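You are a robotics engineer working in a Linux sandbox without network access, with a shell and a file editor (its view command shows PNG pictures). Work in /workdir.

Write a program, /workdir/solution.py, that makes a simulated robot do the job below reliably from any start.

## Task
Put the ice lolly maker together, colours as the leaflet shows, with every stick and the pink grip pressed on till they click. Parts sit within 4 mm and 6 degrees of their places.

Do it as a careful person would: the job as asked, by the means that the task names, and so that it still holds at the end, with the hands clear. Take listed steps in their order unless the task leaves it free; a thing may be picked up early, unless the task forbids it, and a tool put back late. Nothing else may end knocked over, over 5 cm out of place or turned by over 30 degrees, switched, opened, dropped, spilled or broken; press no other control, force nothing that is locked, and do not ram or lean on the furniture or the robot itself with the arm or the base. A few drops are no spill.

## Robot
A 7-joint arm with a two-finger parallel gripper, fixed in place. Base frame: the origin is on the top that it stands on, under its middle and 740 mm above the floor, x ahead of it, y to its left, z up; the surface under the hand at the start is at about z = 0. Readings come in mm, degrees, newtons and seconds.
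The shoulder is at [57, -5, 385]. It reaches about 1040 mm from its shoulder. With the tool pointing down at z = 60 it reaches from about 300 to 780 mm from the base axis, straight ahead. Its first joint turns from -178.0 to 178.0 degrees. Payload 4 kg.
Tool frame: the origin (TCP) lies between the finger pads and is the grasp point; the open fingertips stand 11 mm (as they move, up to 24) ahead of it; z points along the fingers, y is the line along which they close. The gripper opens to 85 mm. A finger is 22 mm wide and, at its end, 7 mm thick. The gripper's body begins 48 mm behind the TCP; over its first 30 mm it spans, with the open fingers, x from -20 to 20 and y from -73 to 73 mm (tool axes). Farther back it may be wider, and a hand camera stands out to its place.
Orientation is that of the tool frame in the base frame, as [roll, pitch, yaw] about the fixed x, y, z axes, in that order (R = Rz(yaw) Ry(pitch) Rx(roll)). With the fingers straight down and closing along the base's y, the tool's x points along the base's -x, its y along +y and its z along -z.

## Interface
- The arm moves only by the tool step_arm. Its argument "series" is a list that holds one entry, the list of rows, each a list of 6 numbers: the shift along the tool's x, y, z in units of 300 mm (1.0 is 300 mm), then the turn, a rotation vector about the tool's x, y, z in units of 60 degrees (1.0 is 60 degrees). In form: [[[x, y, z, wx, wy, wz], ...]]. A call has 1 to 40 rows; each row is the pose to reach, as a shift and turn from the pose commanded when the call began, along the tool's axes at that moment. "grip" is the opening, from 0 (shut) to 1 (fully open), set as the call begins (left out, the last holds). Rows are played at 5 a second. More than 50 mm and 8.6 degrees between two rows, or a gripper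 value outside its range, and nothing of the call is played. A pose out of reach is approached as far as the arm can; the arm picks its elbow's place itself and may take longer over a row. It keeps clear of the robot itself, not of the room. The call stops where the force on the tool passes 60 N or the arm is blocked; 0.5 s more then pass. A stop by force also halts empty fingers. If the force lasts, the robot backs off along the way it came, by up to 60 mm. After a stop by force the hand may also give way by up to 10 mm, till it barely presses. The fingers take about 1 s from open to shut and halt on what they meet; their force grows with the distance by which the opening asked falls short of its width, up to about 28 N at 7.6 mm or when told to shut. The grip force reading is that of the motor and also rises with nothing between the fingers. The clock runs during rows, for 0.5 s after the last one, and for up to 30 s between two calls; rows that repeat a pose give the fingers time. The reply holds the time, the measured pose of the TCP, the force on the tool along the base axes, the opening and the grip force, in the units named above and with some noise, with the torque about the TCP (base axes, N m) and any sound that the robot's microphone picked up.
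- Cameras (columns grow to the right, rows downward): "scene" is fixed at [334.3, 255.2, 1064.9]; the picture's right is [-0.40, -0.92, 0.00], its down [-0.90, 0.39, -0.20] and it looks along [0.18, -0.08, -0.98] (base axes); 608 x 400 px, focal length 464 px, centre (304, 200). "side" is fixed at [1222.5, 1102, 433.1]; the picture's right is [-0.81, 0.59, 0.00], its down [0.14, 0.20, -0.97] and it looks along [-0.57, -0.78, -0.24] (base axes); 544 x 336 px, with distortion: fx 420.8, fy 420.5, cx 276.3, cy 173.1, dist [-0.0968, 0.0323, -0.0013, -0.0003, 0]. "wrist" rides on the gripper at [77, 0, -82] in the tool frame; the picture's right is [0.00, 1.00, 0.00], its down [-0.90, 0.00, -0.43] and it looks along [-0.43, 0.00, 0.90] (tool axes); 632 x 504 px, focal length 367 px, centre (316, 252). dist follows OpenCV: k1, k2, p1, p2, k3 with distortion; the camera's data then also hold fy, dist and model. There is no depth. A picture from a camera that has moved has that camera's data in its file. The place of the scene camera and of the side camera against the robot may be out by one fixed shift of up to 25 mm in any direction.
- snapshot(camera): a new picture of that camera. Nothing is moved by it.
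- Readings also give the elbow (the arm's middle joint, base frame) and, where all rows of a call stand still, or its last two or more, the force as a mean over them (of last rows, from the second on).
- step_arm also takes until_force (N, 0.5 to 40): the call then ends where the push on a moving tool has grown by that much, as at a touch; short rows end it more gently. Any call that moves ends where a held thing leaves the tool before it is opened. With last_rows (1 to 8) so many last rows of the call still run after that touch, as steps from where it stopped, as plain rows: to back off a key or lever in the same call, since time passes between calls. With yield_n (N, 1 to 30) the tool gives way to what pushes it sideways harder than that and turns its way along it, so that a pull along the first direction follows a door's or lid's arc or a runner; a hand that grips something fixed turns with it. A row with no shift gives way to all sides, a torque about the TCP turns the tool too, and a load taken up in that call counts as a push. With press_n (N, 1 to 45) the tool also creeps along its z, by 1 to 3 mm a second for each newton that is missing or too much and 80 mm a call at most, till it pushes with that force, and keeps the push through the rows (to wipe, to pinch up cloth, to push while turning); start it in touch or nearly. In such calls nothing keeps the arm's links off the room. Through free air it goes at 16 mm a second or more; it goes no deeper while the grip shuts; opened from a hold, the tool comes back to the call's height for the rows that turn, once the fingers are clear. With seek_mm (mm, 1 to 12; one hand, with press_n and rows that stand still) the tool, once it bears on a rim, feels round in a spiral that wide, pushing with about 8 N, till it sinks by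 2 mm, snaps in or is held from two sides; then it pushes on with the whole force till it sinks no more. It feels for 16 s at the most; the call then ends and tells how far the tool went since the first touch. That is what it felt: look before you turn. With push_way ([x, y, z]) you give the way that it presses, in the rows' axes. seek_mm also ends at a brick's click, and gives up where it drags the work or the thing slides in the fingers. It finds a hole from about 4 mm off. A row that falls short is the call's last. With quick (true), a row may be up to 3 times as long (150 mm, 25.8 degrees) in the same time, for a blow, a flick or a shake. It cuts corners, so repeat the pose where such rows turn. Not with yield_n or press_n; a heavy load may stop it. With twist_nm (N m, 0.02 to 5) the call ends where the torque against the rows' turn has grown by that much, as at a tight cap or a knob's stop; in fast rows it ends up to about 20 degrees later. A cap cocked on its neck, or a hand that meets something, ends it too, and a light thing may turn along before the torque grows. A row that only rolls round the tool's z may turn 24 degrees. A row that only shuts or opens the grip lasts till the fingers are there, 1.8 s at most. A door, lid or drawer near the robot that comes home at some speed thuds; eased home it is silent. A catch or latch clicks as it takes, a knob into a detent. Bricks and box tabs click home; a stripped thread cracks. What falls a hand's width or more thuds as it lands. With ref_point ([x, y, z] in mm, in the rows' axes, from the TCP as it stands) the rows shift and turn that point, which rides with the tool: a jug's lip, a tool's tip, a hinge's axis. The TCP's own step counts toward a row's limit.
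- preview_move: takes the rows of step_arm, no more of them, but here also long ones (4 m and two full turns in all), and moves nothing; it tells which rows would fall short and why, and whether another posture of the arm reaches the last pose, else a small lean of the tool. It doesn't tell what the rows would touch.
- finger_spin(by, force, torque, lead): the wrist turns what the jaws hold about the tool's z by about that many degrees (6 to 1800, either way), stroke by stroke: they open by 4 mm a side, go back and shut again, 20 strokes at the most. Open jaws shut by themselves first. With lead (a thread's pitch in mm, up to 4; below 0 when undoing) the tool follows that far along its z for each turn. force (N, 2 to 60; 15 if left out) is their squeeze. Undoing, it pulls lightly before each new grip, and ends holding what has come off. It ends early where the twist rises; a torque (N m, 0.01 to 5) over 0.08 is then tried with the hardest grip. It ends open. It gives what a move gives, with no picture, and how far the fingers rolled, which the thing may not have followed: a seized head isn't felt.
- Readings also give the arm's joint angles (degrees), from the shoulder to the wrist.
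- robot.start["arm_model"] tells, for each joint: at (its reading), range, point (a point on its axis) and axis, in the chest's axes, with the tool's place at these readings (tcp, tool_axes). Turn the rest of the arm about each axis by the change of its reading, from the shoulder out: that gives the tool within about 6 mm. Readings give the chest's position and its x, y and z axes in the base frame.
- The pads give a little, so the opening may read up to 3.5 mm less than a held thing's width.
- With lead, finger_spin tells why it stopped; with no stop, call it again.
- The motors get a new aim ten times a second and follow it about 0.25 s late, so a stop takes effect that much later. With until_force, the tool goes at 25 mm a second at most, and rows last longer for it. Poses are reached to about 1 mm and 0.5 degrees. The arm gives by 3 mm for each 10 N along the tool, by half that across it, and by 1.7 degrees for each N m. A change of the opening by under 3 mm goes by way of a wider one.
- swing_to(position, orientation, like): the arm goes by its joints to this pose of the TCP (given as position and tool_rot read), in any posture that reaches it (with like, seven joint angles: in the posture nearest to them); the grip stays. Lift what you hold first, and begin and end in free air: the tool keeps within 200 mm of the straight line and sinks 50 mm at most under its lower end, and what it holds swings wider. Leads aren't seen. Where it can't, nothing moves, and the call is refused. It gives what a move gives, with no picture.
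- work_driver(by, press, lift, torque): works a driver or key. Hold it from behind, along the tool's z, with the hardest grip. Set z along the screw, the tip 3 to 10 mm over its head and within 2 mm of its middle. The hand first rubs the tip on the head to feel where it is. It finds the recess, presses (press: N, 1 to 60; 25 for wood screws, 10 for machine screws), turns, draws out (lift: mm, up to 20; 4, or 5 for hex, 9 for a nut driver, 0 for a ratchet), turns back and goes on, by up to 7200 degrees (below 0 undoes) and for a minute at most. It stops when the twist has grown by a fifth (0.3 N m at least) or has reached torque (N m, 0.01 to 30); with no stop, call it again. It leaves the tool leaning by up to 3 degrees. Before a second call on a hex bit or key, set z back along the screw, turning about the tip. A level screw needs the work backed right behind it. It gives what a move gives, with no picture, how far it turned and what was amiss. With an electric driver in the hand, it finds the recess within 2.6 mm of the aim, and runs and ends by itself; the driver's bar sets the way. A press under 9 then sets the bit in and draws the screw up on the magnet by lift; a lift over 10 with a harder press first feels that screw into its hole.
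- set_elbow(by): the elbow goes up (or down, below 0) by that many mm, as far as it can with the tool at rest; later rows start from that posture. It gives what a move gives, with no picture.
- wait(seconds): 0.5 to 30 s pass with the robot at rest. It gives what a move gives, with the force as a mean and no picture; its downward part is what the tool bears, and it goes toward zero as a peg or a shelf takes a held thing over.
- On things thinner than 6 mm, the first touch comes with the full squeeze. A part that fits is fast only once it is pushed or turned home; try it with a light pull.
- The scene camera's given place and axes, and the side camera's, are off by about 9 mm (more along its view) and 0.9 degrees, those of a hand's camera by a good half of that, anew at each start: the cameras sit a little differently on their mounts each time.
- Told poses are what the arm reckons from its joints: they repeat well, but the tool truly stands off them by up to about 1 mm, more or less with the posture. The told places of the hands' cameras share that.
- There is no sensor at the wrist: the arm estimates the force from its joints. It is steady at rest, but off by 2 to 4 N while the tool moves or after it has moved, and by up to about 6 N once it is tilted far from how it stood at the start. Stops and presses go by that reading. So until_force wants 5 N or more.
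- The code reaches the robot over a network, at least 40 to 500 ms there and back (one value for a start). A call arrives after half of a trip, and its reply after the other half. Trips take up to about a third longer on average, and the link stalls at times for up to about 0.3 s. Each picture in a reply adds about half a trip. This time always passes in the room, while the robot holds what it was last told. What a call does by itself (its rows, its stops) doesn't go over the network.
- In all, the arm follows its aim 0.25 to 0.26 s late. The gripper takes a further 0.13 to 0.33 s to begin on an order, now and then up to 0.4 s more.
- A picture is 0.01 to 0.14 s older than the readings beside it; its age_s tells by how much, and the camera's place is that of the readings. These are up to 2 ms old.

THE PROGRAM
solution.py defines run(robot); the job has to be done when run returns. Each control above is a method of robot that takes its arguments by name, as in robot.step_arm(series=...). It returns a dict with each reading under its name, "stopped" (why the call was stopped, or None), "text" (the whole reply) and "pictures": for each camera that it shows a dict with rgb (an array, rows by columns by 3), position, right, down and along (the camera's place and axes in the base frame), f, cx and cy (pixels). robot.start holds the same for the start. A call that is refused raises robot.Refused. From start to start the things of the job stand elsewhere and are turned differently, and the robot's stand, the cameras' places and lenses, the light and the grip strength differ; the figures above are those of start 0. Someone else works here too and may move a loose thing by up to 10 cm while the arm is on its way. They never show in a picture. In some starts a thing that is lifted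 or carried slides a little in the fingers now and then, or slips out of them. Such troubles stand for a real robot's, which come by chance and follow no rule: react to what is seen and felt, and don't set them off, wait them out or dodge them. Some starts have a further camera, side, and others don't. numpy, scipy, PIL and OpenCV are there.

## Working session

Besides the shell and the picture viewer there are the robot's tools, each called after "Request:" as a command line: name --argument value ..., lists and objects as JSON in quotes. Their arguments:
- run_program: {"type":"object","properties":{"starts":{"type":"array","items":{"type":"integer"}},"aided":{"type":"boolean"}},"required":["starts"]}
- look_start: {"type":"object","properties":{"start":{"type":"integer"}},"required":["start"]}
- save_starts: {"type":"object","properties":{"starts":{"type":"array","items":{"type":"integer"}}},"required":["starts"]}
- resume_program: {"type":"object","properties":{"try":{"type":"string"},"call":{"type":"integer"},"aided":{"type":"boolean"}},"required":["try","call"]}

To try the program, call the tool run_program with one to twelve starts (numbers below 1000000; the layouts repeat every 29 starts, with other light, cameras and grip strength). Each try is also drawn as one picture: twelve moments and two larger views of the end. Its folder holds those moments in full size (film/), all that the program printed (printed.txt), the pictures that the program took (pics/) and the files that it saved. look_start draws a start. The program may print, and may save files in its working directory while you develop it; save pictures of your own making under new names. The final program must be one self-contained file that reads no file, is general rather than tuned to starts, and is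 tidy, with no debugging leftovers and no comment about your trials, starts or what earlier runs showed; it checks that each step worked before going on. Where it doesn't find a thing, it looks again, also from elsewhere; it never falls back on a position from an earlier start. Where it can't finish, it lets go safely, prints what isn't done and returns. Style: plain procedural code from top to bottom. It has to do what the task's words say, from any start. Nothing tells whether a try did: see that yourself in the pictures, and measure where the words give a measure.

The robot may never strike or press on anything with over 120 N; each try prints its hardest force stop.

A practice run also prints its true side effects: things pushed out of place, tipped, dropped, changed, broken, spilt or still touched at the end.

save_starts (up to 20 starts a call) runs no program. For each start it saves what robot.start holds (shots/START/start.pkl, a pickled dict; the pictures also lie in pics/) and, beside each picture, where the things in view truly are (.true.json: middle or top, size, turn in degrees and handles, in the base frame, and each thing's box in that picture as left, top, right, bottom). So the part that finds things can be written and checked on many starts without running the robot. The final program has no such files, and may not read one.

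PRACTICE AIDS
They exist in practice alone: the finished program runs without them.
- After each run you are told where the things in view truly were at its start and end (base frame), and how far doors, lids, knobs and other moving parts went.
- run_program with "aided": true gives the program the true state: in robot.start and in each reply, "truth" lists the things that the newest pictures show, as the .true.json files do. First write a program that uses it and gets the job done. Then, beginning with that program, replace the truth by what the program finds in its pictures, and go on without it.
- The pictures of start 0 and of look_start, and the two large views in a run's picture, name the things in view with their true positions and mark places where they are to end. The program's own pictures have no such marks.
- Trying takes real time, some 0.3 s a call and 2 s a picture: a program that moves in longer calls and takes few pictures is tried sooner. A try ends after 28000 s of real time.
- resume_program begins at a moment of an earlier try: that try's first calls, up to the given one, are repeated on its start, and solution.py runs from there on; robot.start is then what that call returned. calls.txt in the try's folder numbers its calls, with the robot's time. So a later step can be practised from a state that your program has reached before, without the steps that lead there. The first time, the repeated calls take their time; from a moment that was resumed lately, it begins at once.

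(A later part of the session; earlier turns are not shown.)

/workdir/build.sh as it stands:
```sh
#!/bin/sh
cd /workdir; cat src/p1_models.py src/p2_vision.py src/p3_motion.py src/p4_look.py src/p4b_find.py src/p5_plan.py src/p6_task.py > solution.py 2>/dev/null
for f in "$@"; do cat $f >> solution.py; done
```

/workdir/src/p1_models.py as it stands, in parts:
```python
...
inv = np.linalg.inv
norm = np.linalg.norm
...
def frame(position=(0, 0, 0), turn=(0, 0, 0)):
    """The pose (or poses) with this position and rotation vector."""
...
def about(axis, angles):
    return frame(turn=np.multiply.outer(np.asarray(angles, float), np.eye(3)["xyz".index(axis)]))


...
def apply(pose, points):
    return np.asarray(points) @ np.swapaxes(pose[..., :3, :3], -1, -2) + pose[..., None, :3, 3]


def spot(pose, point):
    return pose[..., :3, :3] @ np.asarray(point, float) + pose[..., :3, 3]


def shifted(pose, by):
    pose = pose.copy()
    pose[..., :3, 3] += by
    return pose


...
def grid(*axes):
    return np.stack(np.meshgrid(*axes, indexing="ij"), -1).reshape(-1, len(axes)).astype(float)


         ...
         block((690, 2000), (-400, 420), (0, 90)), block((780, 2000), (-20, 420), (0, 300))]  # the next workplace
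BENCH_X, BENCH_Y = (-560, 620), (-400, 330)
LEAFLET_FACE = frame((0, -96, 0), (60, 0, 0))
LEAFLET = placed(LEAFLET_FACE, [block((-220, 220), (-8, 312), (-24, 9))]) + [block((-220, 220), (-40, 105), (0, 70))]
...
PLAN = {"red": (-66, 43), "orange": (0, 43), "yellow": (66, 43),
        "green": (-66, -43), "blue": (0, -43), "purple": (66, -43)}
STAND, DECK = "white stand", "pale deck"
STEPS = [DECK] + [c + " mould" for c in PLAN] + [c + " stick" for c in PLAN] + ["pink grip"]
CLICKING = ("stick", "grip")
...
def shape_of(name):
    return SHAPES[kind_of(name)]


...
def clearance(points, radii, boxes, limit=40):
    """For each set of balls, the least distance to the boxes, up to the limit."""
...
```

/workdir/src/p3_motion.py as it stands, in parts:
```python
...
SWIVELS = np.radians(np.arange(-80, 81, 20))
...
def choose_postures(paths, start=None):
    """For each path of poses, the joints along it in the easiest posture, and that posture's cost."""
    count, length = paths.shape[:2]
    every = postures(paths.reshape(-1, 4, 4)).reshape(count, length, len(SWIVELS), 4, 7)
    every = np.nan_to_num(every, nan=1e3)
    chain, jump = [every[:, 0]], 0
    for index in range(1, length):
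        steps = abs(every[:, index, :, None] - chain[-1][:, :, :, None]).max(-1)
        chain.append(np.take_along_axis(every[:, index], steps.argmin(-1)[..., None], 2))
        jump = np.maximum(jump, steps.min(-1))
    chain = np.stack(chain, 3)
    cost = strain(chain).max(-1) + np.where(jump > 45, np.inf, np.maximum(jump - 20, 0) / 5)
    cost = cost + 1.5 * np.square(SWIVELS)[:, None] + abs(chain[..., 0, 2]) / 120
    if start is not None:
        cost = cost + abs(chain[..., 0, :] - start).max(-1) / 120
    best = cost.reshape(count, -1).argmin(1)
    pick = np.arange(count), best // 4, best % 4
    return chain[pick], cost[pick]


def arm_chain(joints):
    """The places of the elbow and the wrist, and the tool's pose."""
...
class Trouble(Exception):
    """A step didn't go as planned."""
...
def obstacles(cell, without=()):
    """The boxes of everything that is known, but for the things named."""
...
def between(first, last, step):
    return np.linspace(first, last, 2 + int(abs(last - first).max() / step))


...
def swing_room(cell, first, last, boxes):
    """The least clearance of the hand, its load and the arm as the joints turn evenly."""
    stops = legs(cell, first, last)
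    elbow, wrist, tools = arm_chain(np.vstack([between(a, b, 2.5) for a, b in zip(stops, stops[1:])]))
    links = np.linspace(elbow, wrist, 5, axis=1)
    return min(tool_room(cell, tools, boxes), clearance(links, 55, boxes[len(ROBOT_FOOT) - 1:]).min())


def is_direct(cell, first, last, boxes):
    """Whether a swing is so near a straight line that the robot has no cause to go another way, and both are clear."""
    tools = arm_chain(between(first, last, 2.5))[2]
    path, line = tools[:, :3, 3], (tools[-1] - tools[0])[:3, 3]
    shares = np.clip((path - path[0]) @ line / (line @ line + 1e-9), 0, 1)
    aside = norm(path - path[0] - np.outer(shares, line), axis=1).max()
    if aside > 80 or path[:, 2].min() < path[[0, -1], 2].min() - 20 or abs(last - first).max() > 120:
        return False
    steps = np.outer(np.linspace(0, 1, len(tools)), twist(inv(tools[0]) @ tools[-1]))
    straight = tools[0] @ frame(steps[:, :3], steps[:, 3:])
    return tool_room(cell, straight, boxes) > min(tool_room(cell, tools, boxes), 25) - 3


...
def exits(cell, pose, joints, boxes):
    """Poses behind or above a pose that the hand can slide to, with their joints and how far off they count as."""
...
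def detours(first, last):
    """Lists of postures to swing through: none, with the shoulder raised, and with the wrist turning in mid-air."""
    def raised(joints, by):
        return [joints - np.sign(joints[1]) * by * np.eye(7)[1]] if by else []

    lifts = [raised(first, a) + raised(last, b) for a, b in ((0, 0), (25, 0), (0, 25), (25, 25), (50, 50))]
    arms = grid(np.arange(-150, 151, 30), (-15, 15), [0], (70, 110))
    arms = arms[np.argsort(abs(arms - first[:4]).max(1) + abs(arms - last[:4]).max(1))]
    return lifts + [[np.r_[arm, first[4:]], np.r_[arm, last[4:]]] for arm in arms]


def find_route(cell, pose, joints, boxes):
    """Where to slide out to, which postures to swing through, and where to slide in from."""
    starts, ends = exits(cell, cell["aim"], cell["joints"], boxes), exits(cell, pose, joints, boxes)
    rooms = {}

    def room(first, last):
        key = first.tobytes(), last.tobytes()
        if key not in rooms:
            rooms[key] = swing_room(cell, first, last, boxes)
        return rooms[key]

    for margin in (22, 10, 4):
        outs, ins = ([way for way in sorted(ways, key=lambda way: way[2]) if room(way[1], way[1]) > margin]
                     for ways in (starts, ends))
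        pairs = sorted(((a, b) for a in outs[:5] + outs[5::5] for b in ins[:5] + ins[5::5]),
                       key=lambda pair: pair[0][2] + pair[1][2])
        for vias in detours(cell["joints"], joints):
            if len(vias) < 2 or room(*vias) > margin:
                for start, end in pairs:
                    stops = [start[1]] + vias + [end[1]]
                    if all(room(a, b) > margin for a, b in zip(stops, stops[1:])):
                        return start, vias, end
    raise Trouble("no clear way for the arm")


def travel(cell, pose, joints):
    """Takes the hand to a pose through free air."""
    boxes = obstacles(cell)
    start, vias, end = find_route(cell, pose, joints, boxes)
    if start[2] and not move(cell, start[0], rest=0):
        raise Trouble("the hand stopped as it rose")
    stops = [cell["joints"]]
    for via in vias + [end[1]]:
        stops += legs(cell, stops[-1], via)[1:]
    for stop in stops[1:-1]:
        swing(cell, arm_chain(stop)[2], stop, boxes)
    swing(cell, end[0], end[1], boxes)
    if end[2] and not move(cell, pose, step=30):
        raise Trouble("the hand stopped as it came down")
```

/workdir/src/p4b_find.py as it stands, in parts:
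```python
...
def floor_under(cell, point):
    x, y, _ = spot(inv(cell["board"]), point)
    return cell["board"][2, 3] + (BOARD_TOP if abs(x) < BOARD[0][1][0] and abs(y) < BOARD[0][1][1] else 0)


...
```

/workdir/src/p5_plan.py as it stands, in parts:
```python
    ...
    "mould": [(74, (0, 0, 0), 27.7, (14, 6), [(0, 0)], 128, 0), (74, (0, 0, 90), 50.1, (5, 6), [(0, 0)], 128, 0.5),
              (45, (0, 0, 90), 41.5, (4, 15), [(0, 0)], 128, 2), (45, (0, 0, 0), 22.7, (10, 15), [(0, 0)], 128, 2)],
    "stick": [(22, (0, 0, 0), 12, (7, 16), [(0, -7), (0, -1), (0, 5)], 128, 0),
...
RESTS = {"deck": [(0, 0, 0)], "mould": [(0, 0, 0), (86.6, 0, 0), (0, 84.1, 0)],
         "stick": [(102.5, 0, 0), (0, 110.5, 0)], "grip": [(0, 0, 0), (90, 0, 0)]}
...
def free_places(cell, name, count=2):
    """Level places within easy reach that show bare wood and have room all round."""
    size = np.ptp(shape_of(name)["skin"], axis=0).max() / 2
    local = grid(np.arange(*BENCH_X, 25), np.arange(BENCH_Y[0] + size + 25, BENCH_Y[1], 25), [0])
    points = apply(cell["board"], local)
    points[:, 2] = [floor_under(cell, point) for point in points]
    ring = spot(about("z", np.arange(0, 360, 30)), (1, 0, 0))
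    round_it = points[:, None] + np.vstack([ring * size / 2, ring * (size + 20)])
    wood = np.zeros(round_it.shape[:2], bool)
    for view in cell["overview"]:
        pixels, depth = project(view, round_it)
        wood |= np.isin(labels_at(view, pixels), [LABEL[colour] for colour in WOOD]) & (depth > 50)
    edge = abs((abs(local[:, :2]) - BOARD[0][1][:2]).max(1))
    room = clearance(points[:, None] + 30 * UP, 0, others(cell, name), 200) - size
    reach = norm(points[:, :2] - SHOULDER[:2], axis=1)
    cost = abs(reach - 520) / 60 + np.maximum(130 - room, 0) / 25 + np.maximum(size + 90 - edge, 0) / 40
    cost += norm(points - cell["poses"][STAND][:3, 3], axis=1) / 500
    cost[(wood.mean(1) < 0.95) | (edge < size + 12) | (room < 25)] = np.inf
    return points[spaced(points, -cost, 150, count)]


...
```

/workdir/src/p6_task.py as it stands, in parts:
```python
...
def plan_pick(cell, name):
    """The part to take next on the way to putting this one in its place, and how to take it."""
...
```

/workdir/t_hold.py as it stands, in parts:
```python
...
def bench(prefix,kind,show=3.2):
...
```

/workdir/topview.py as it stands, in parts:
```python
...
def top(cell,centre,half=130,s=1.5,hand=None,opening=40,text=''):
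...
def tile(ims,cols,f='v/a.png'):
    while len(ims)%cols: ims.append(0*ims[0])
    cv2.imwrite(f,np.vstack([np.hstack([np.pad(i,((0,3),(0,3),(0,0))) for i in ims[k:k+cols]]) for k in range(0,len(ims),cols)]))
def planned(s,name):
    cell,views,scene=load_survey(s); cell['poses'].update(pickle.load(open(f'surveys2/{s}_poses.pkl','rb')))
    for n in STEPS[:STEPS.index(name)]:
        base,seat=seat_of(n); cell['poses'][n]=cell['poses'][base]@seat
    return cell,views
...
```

```bash
cd /workdir; export OMP_NUM_THREADS=1 OPENBLAS_NUM_THREADS=1; grep -h "stock" runs/019_*/log.txt | cut -c1-120; python - <<'EOF'
p='src/p3_motion.py'; s=open(p).read()
s=s.replace('''    cost = cost + 1.5 * np.square(SWIVELS)[:, None] + abs(chain[..., 0, 2]) / 120
''','''    cost = cost + 1.5 * np.square(SWIVELS)[:, None] + abs(chain[..., 0, 2]) / 120 + 2 * (chain[..., 0, 5] < 0)
''')
s=s.replace('''def is_direct(''','''def straying(cell, first, last):
    """How much higher, or farther toward the bench's edges, a swing carries a load than it has to."""
    path = apply(inv(cell["board"]), arm_chain(between(first, last, 5))[2][:, :3, 3])
    return np.maximum(CARRY_ZONE[0] - path, path - CARRY_ZONE[1]).max()


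def is_direct(''')
a=s.index('def find_route'); b=s.index('def travel')
s=s[:a]+'''def find_route(cell, pose, joints, boxes):
    """Where to slide out to, which postures to swing through, and where to slide in from."""
    starts, ends = exits(cell, cell["aim"], cell["joints"], boxes), exits(cell, pose, joints, boxes)
    known = {}

    def fits(first, last, margin, leeway):
        key = first.tobytes(), last.tobytes()
        if cell["held"] and straying(cell, first, last) > leeway:
            return False
        if key not in known:
            known[key] = swing_room(cell, first, last, boxes)
        return known[key] > margin

    demands = [(22, np.inf), (10, np.inf), (4, np.inf)]
    if cell["held"]:
        needed = max(straying(cell, end, end) for end in (cell["joints"], joints))
        demands = [(margin, max(needed + 20, leeway)) for leeway in (0, 100) for margin in (22, 10)] + demands
    for demand in demands:
        outs, ins = ([way for way in sorted(ways, key=lambda way: way[2]) if fits(way[1], way[1], *demand)]
                     for ways in (starts, ends))
        pairs = sorted(((a, b) for a in outs[:5] + outs[5::5] for b in ins[:5] + ins[5::5]),
                       key=lambda pair: pair[0][2] + pair[1][2])
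        for vias in detours(cell["joints"], joints):
            if len(vias) < 2 or fits(*vias, *demand):
                for start, end in pairs:
                    stops = [start[1]] + vias + [end[1]]
                    if all(fits(a, b, *demand) for a, b in zip(stops, stops[1:])):
                        return start, vias, end
    raise Trouble("no clear way for the arm")


'''+s[b:]
s=s.replace('"""How much higher, or farther toward the bench\'s edges, a swing carries a load than it has to."""','"""How far a swing takes the TCP out of the zone from which a load would fall safely on the bench."""')
s=s.replace('''    """Lists of postures to swing through: none, with the shoulder raised, and with the wrist turning in mid-air."""
    def raised(joints, by):
        return [joints - np.sign(joints[1]) * by * np.eye(7)[1]] if by else []

    lifts = [raised(first, a) + raised(last, b) for a, b in ((0, 0), (25, 0), (0, 25), (25, 25), (50, 50))]
    arms = grid(np.arange(-150, 151, 30), (-15, 15), [0], (70, 110))
    arms = arms[np.argsort(abs(arms - first[:4]).max(1) + abs(arms - last[:4]).max(1))]
    return lifts + [[np.r_[arm, first[4:]], np.r_[arm, last[4:]]] for arm in arms]
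''','''    """Lists of postures to swing through: none, with the shoulder raised, and with the wrist turning in mid-air."""
    def raised(joints, by):
        return [joints - np.sign(joints[1]) * by * np.eye(7)[1]] if by else []

    lifts = [raised((first + last) / 2, by) for by in (0, 12, 24)]
    lifts += [raised(first, a) + raised(last, b) for a, b in ((12, 12), (25, 0), (0, 25), (25, 25), (50, 50))]
    arms = grid(np.arange(-150, 151, 30), (-15, 15, 30), [0], (70, 110))
    arms = arms[np.argsort(abs(arms - first[:4]).max(1) + abs(arms - last[:4]).max(1))]
    return lifts + [[np.r_[arm, first[4:]], np.r_[arm, last[4:]]] for arm in arms]
''')
open(p,'w').write(s)
p='src/p1_models.py'; s=open(p).read()
s=s.replace('''BENCH_X, BENCH_Y = (-560, 620), (-400, 330)
''','''BENCH_X, BENCH_Y = (-600, 620), (-400, 330)
CARRY_ZONE = np.array([[-450, -280, -np.inf], [620, 380, 380]])
''')
open(p,'w').write(s)
p='src/p5_plan.py'; s=open(p).read()
s=s.replace('''    local = grid(np.arange(*BENCH_X, 25), np.arange(BENCH_Y[0] + size + 25, BENCH_Y[1], 25), [0])
''','''    local = grid(*(np.arange(low + size + 30, high, 25) for low, high in (BENCH_X, BENCH_Y)), [0])
''')
s=s.replace('''    cost += norm(points - cell["poses"][STAND][:3, 3], axis=1) / 500
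''','''    cost += norm(points - cell["poses"][STAND][:3, 3], axis=1) / 500
    cost += np.maximum(170 - (local[:, :2] - [BENCH_X[0], BENCH_Y[0]]).min(1), 0) / 30
''')
s=s.replace('''              (45, (0, 0, 90), 41.5, (4, 15), [(0, 0)], 128, 2), (45, (0, 0, 0), 22.7, (10, 15), [(0, 0)], 128, 2)],''','''              (45, (0, 0, 90), 41.5, (4, 15), [(0, 0)], 128, 2), (45, (0, 0, 0), 22.7, (10, 15), [(0, 0)], 128, 2),
              (15, (0, 0, 90), 38, (4, 15), [(0, 0), (0, -9)], 176, 3),
              (15, (0, 0, 0), 20.7, (10, 15), [(0, 0), (0, -9)], 176, 3)],''')
open(p,'w').write(s)
EOF
./build.sh; cat t_plan.py | head -40
cat > t_fall.py <<'EOF'
"t_fall.py kind n seed: can a part that lies anywhere on the board be taken?"
from topview import *
import time
kind,N,seed=sys.argv[1],int(sys.argv[2]),int(sys.argv[3])
rng=np.random.default_rng(seed); ims=[]; res=[]
for k in range(N):
    s=int(rng.integers(29)); name=(rng.choice(list(PLAN))+' '+kind) if kind!='grip' else 'pink grip'
    cell,views=planned(s,name); cell['overview']=views; cell['seated']={STAND,*STEPS[:STEPS.index(name)]}; cell['held']=None
    shape=shape_of(name); cell['poses'].pop(name,None)
    while True:
        turn=RESTS[kind][rng.integers(len(RESTS[kind])-2,len(RESTS[kind]))] if kind!='grip' else (90,0,0)
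        if kind=='stick' and rng.random()<.7: turn=RESTS[kind][0]
        rest=frame(turn=turn)@frame(np.negative(shape['core'])); rest[2,3]-=apply(rest,np.vstack(shape['solids']))[:,2].min()
        p=spot(cell['board'],(rng.uniform(-330,400),rng.uniform(-200,130),0)); p[2]=floor_under(cell,p)
        P=shifted(about('z',rng.uniform(0,360))@rest,p); sk=apply(P,shape['skin'])
        L=spot(inv(cell['board']),p)
        if abs(L[0])<118 and -131<L[1]<21 or abs(L[0]-217)<78 and abs(L[1]-10)<98 or abs(L[0]+192)<58 and abs(L[1]-10)<115: continue
        if clearance(sk,0,obstacles(cell))>-0.5: break
    cell['poses'][name]=P; t=time.process_time()
    try: who,plan=plan_pick(cell,name); r='self' if who==name else 'other'
    except Trouble: r='FAIL'; cell['poses'][name]=P
    res.append(r)
    if r!='self':
        print(s,name,r,L.round(),round(time.process_time()-t),'s',flush=True); ims.append(top(cell,p,120,1.1,text=f'{s} {name} {r}'))
        pickle.dump((s,name,P),open(f'v/fall_{kind}_{seed}_{k}.pkl','wb'))
print(kind,{r:res.count(r) for r in set(res)})
if ims: tile(ims[:15],5,f'v/fall_{kind}.png')
EOF
(timeout 560 python t_fall.py mould 60 0 > v/f1.txt 2>&1 &) ; timeout 560 python t_fall.py stick 60 0; cat v/f1.txt
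```

```text
[   37 c14 p6] stock; missing [] [-3.7, -1.0, 7.7, 0.4, -0.3, -0.4]
[   38 c14 p6] stock; missing ['blue stick'] [5.7, 1.9, 3.1, -0.1, -0.2, -0.0]
[   38 c15 p6] stock; missing [] [-2.6, -6.6, 9.6, 0.3, 0.3, -0.1]
[   34 c14 p6] stock; missing [] [-0.4, -0.8, 3.7, 0.7, -0.2, -0.1]
[   30 c13 p6] stock; missing [] [3.7, 1.8, 2.2, -0.2, 0.4, -0.4]
[   43 c16 p6] stock; missing [] [-0.6, 0.7, -5.4, 0.3, 0.1, -0.1]
[   39 c15 p6] stock; missing ['green stick'] [5.4, 3.5, 2.2, 0.3, 0.2, -0.4]
[   37 c15 p6] stock; missing [] [-3.1, -2.2, 11.4, -0.2, -0.1, -0.2]
[   35 c14 p6] stock; missing [] [-1.0, 2.0, 0.8, -0.4, 0.2, 0.0]
[   36 c14 p6] stock; missing [] [0.4, 3.5, 0.7, 0.1, 0.1, 0.1]
from dv import *
import time
def describe(pl,pose):
    H=pl['firm']; T=pose@pl['hand']
    lean=np.degrees(np.arccos(-H[2,2]))*np.sign(H[2,0]+1e-9)
    return f"w{pl['width']:.1f} lean {lean:4.0f} skew {norm(twist(inv(H)@pl['hand'])[3:]):.0f} world {180-tilt(T):3.0f} gap {pl['gap']:.0f} cost {pl['cost']:.1f} slide {norm(pl['way_out'][3,:2]):.0f}"
def load(s):
    cell,views,scene=load_survey(s); cell['poses'].update(pickle.load(open(f'surveys2/{s}_poses.pkl','rb')))
    cell['tried']=[]; cell['overview']=views+[make_view(scene,cell['scene_gains'],cell['scene_error'])]
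    return cell
def run(s):
    cell=load(s)
    out=[]; t=time.time()
    for name in STEPS:
        pose=cell['poses'][name]; t1=time.time()
        G=fit_for_seat(cell,name,2)
        pl=best_of(taking(cell,name,pose,G,2)) if len(G['cost']) else None
        if pl is None or pl['cost']>12 or VERBOSE:
            opts=good_stages(cell,name,G,2)
            st=plan_staging(cell,name,opts,2)
            txt='NONE'
            if st:
                put=best_of(staging(cell,name,chosen(st,None) if 0 else {k:np.array([v]) for k,v in st.items() if k!='stages'},opts,2))
                txt=describe(st,pose)+f" -> tilt {tilt(put['goal']):.0f} ({put['cost']:.1f})"
            out.append(f"{s:2d} {name:13s} {tilt(pose):3.0f} "+(f"direct {pl['cost']:.1f} " if pl else '')+f"st {len(opts)} {min([o[0] for o in opts],default=0):.1f} | "+txt+f' {time.time()-t1:.0f}s')
        cell['poses'][name]=place_of(cell,name); cell['seated'].add(name)
    return '\n'.join(out)
VERBOSE=False
if __name__=='__main__':
    from multiprocessing import Pool
    for k in HOLDS: print(k,len(grasps_of('x '+k)['cost']))
    with Pool(2) as p:
        for r in p.imap(run,[int(a) for a in sys.argv[1:]] or range(29)): print(r.rstrip(),flush=True)
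23 purple stick other [320.  71.  20.] 10 s
19 red stick other [300. -14.  20.] 8 s
10 green stick other [315.  60.  20.] 7 s
17 yellow stick FAIL [-277. -194.    0.] 5 s
14 green stick FAIL [-269.   17.   20.] 6 s
stick {'self': 55, 'other': 3, 'FAIL': 2}
7 green mould other [113.  41.  20.] 8 s
7 orange mould other [ 245. -121.   20.] 8 s
26 orange mould other [367. -35.  20.] 8 s
12 orange mould FAIL [ 318. -125.   20.] 5 s
22 orange mould other [370. -78.  20.] 5 s
18 orange mould other [-299.   71.   20.] 6 s
20 green mould other [384.  -5.  20.] 7 s
26 green mould FAIL [-277.  -35.   20.] 7 s
7 red mould other [308. -44.  20.] 8 s
11 red mould other [304.   9.  20.] 7 s
3 orange mould other [-115.   53.   20.] 7 s
17 yellow mould other [-277. -194.    0.] 5 s
7 yellow mould FAIL [ 200. -173.    0.] 5 s
27 green mould other [319.   8.  20.] 6 s
3 blue mould other [ 320. -112.   20.] 6 s
1 blue mould other [109.  61.  20.] 7 s
2 yellow mould FAIL [-278.   58.   20.] 5 s
```

```bash
cd /workdir; sleep 45; tail -4 v/f1.txt; python - <<'EOF'
import cv2,numpy as np
a=cv2.imread('v/fall_mould.png'); b=cv2.imread('v/fall_stick.png'); cv2.imwrite('v/a.png',np.vstack([a,b]))
EOF
```

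```text
2 yellow mould FAIL [-278.   58.   20.] 5 s
28 blue mould other [305. -55.  20.] 5 s
13 green mould other [32. 78. 20.] 7 s
mould {'other': 15, 'FAIL': 4, 'self': 41}
```

View /workdir/v/a.png

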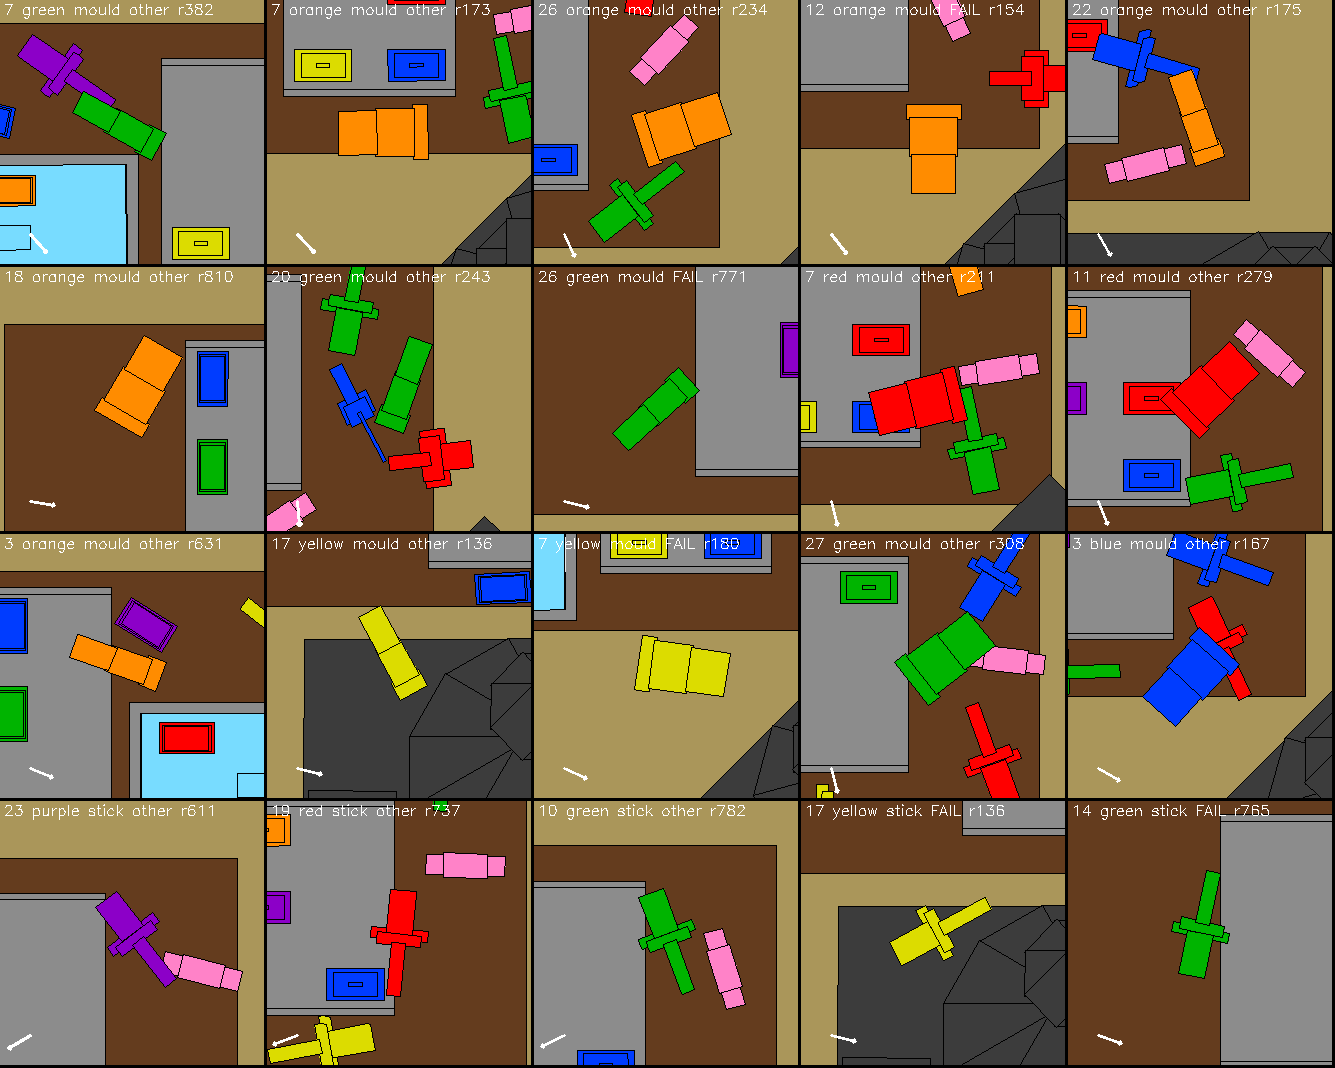

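```bash
cd /workdir && wc -l src/*.py solution.py && ls
```

```text
   325 src/p1_models.py
   288 src/p2_vision.py
   295 src/p3_motion.py
   245 src/p4_look.py
   174 src/p4b_find.py
   270 src/p5_plan.py
   492 src/p6_task.py
  2089 solution.py
  4178 total
a_tmp.py
b_tmp.py
build.sh
colours.pkl
colours2.pkl
dbg.py
dv.py
falls.py
fit1.py
fit2.py
hp.py
lg.sh
log.txt
meas.py
mont.py
par1.pkl
par2.pkl
perturb.py
pics
probe_head.py
probe_sw.py
rp.py
run_survey.py
runs
sheet.py
shots
shots.py
solution.py
src
src_012
start0
stats.py
surveys
surveys2
t_cal.py
t_cal2.py
t_cal3.py
t_col.py
t_fall.py
t_gt.py
t_hold.py
t_plan.py
t_plan2.py
t_plan3.py
t_rec.py
t_scene.py
topview.py
tr.py
trk.py
up.py
v
```

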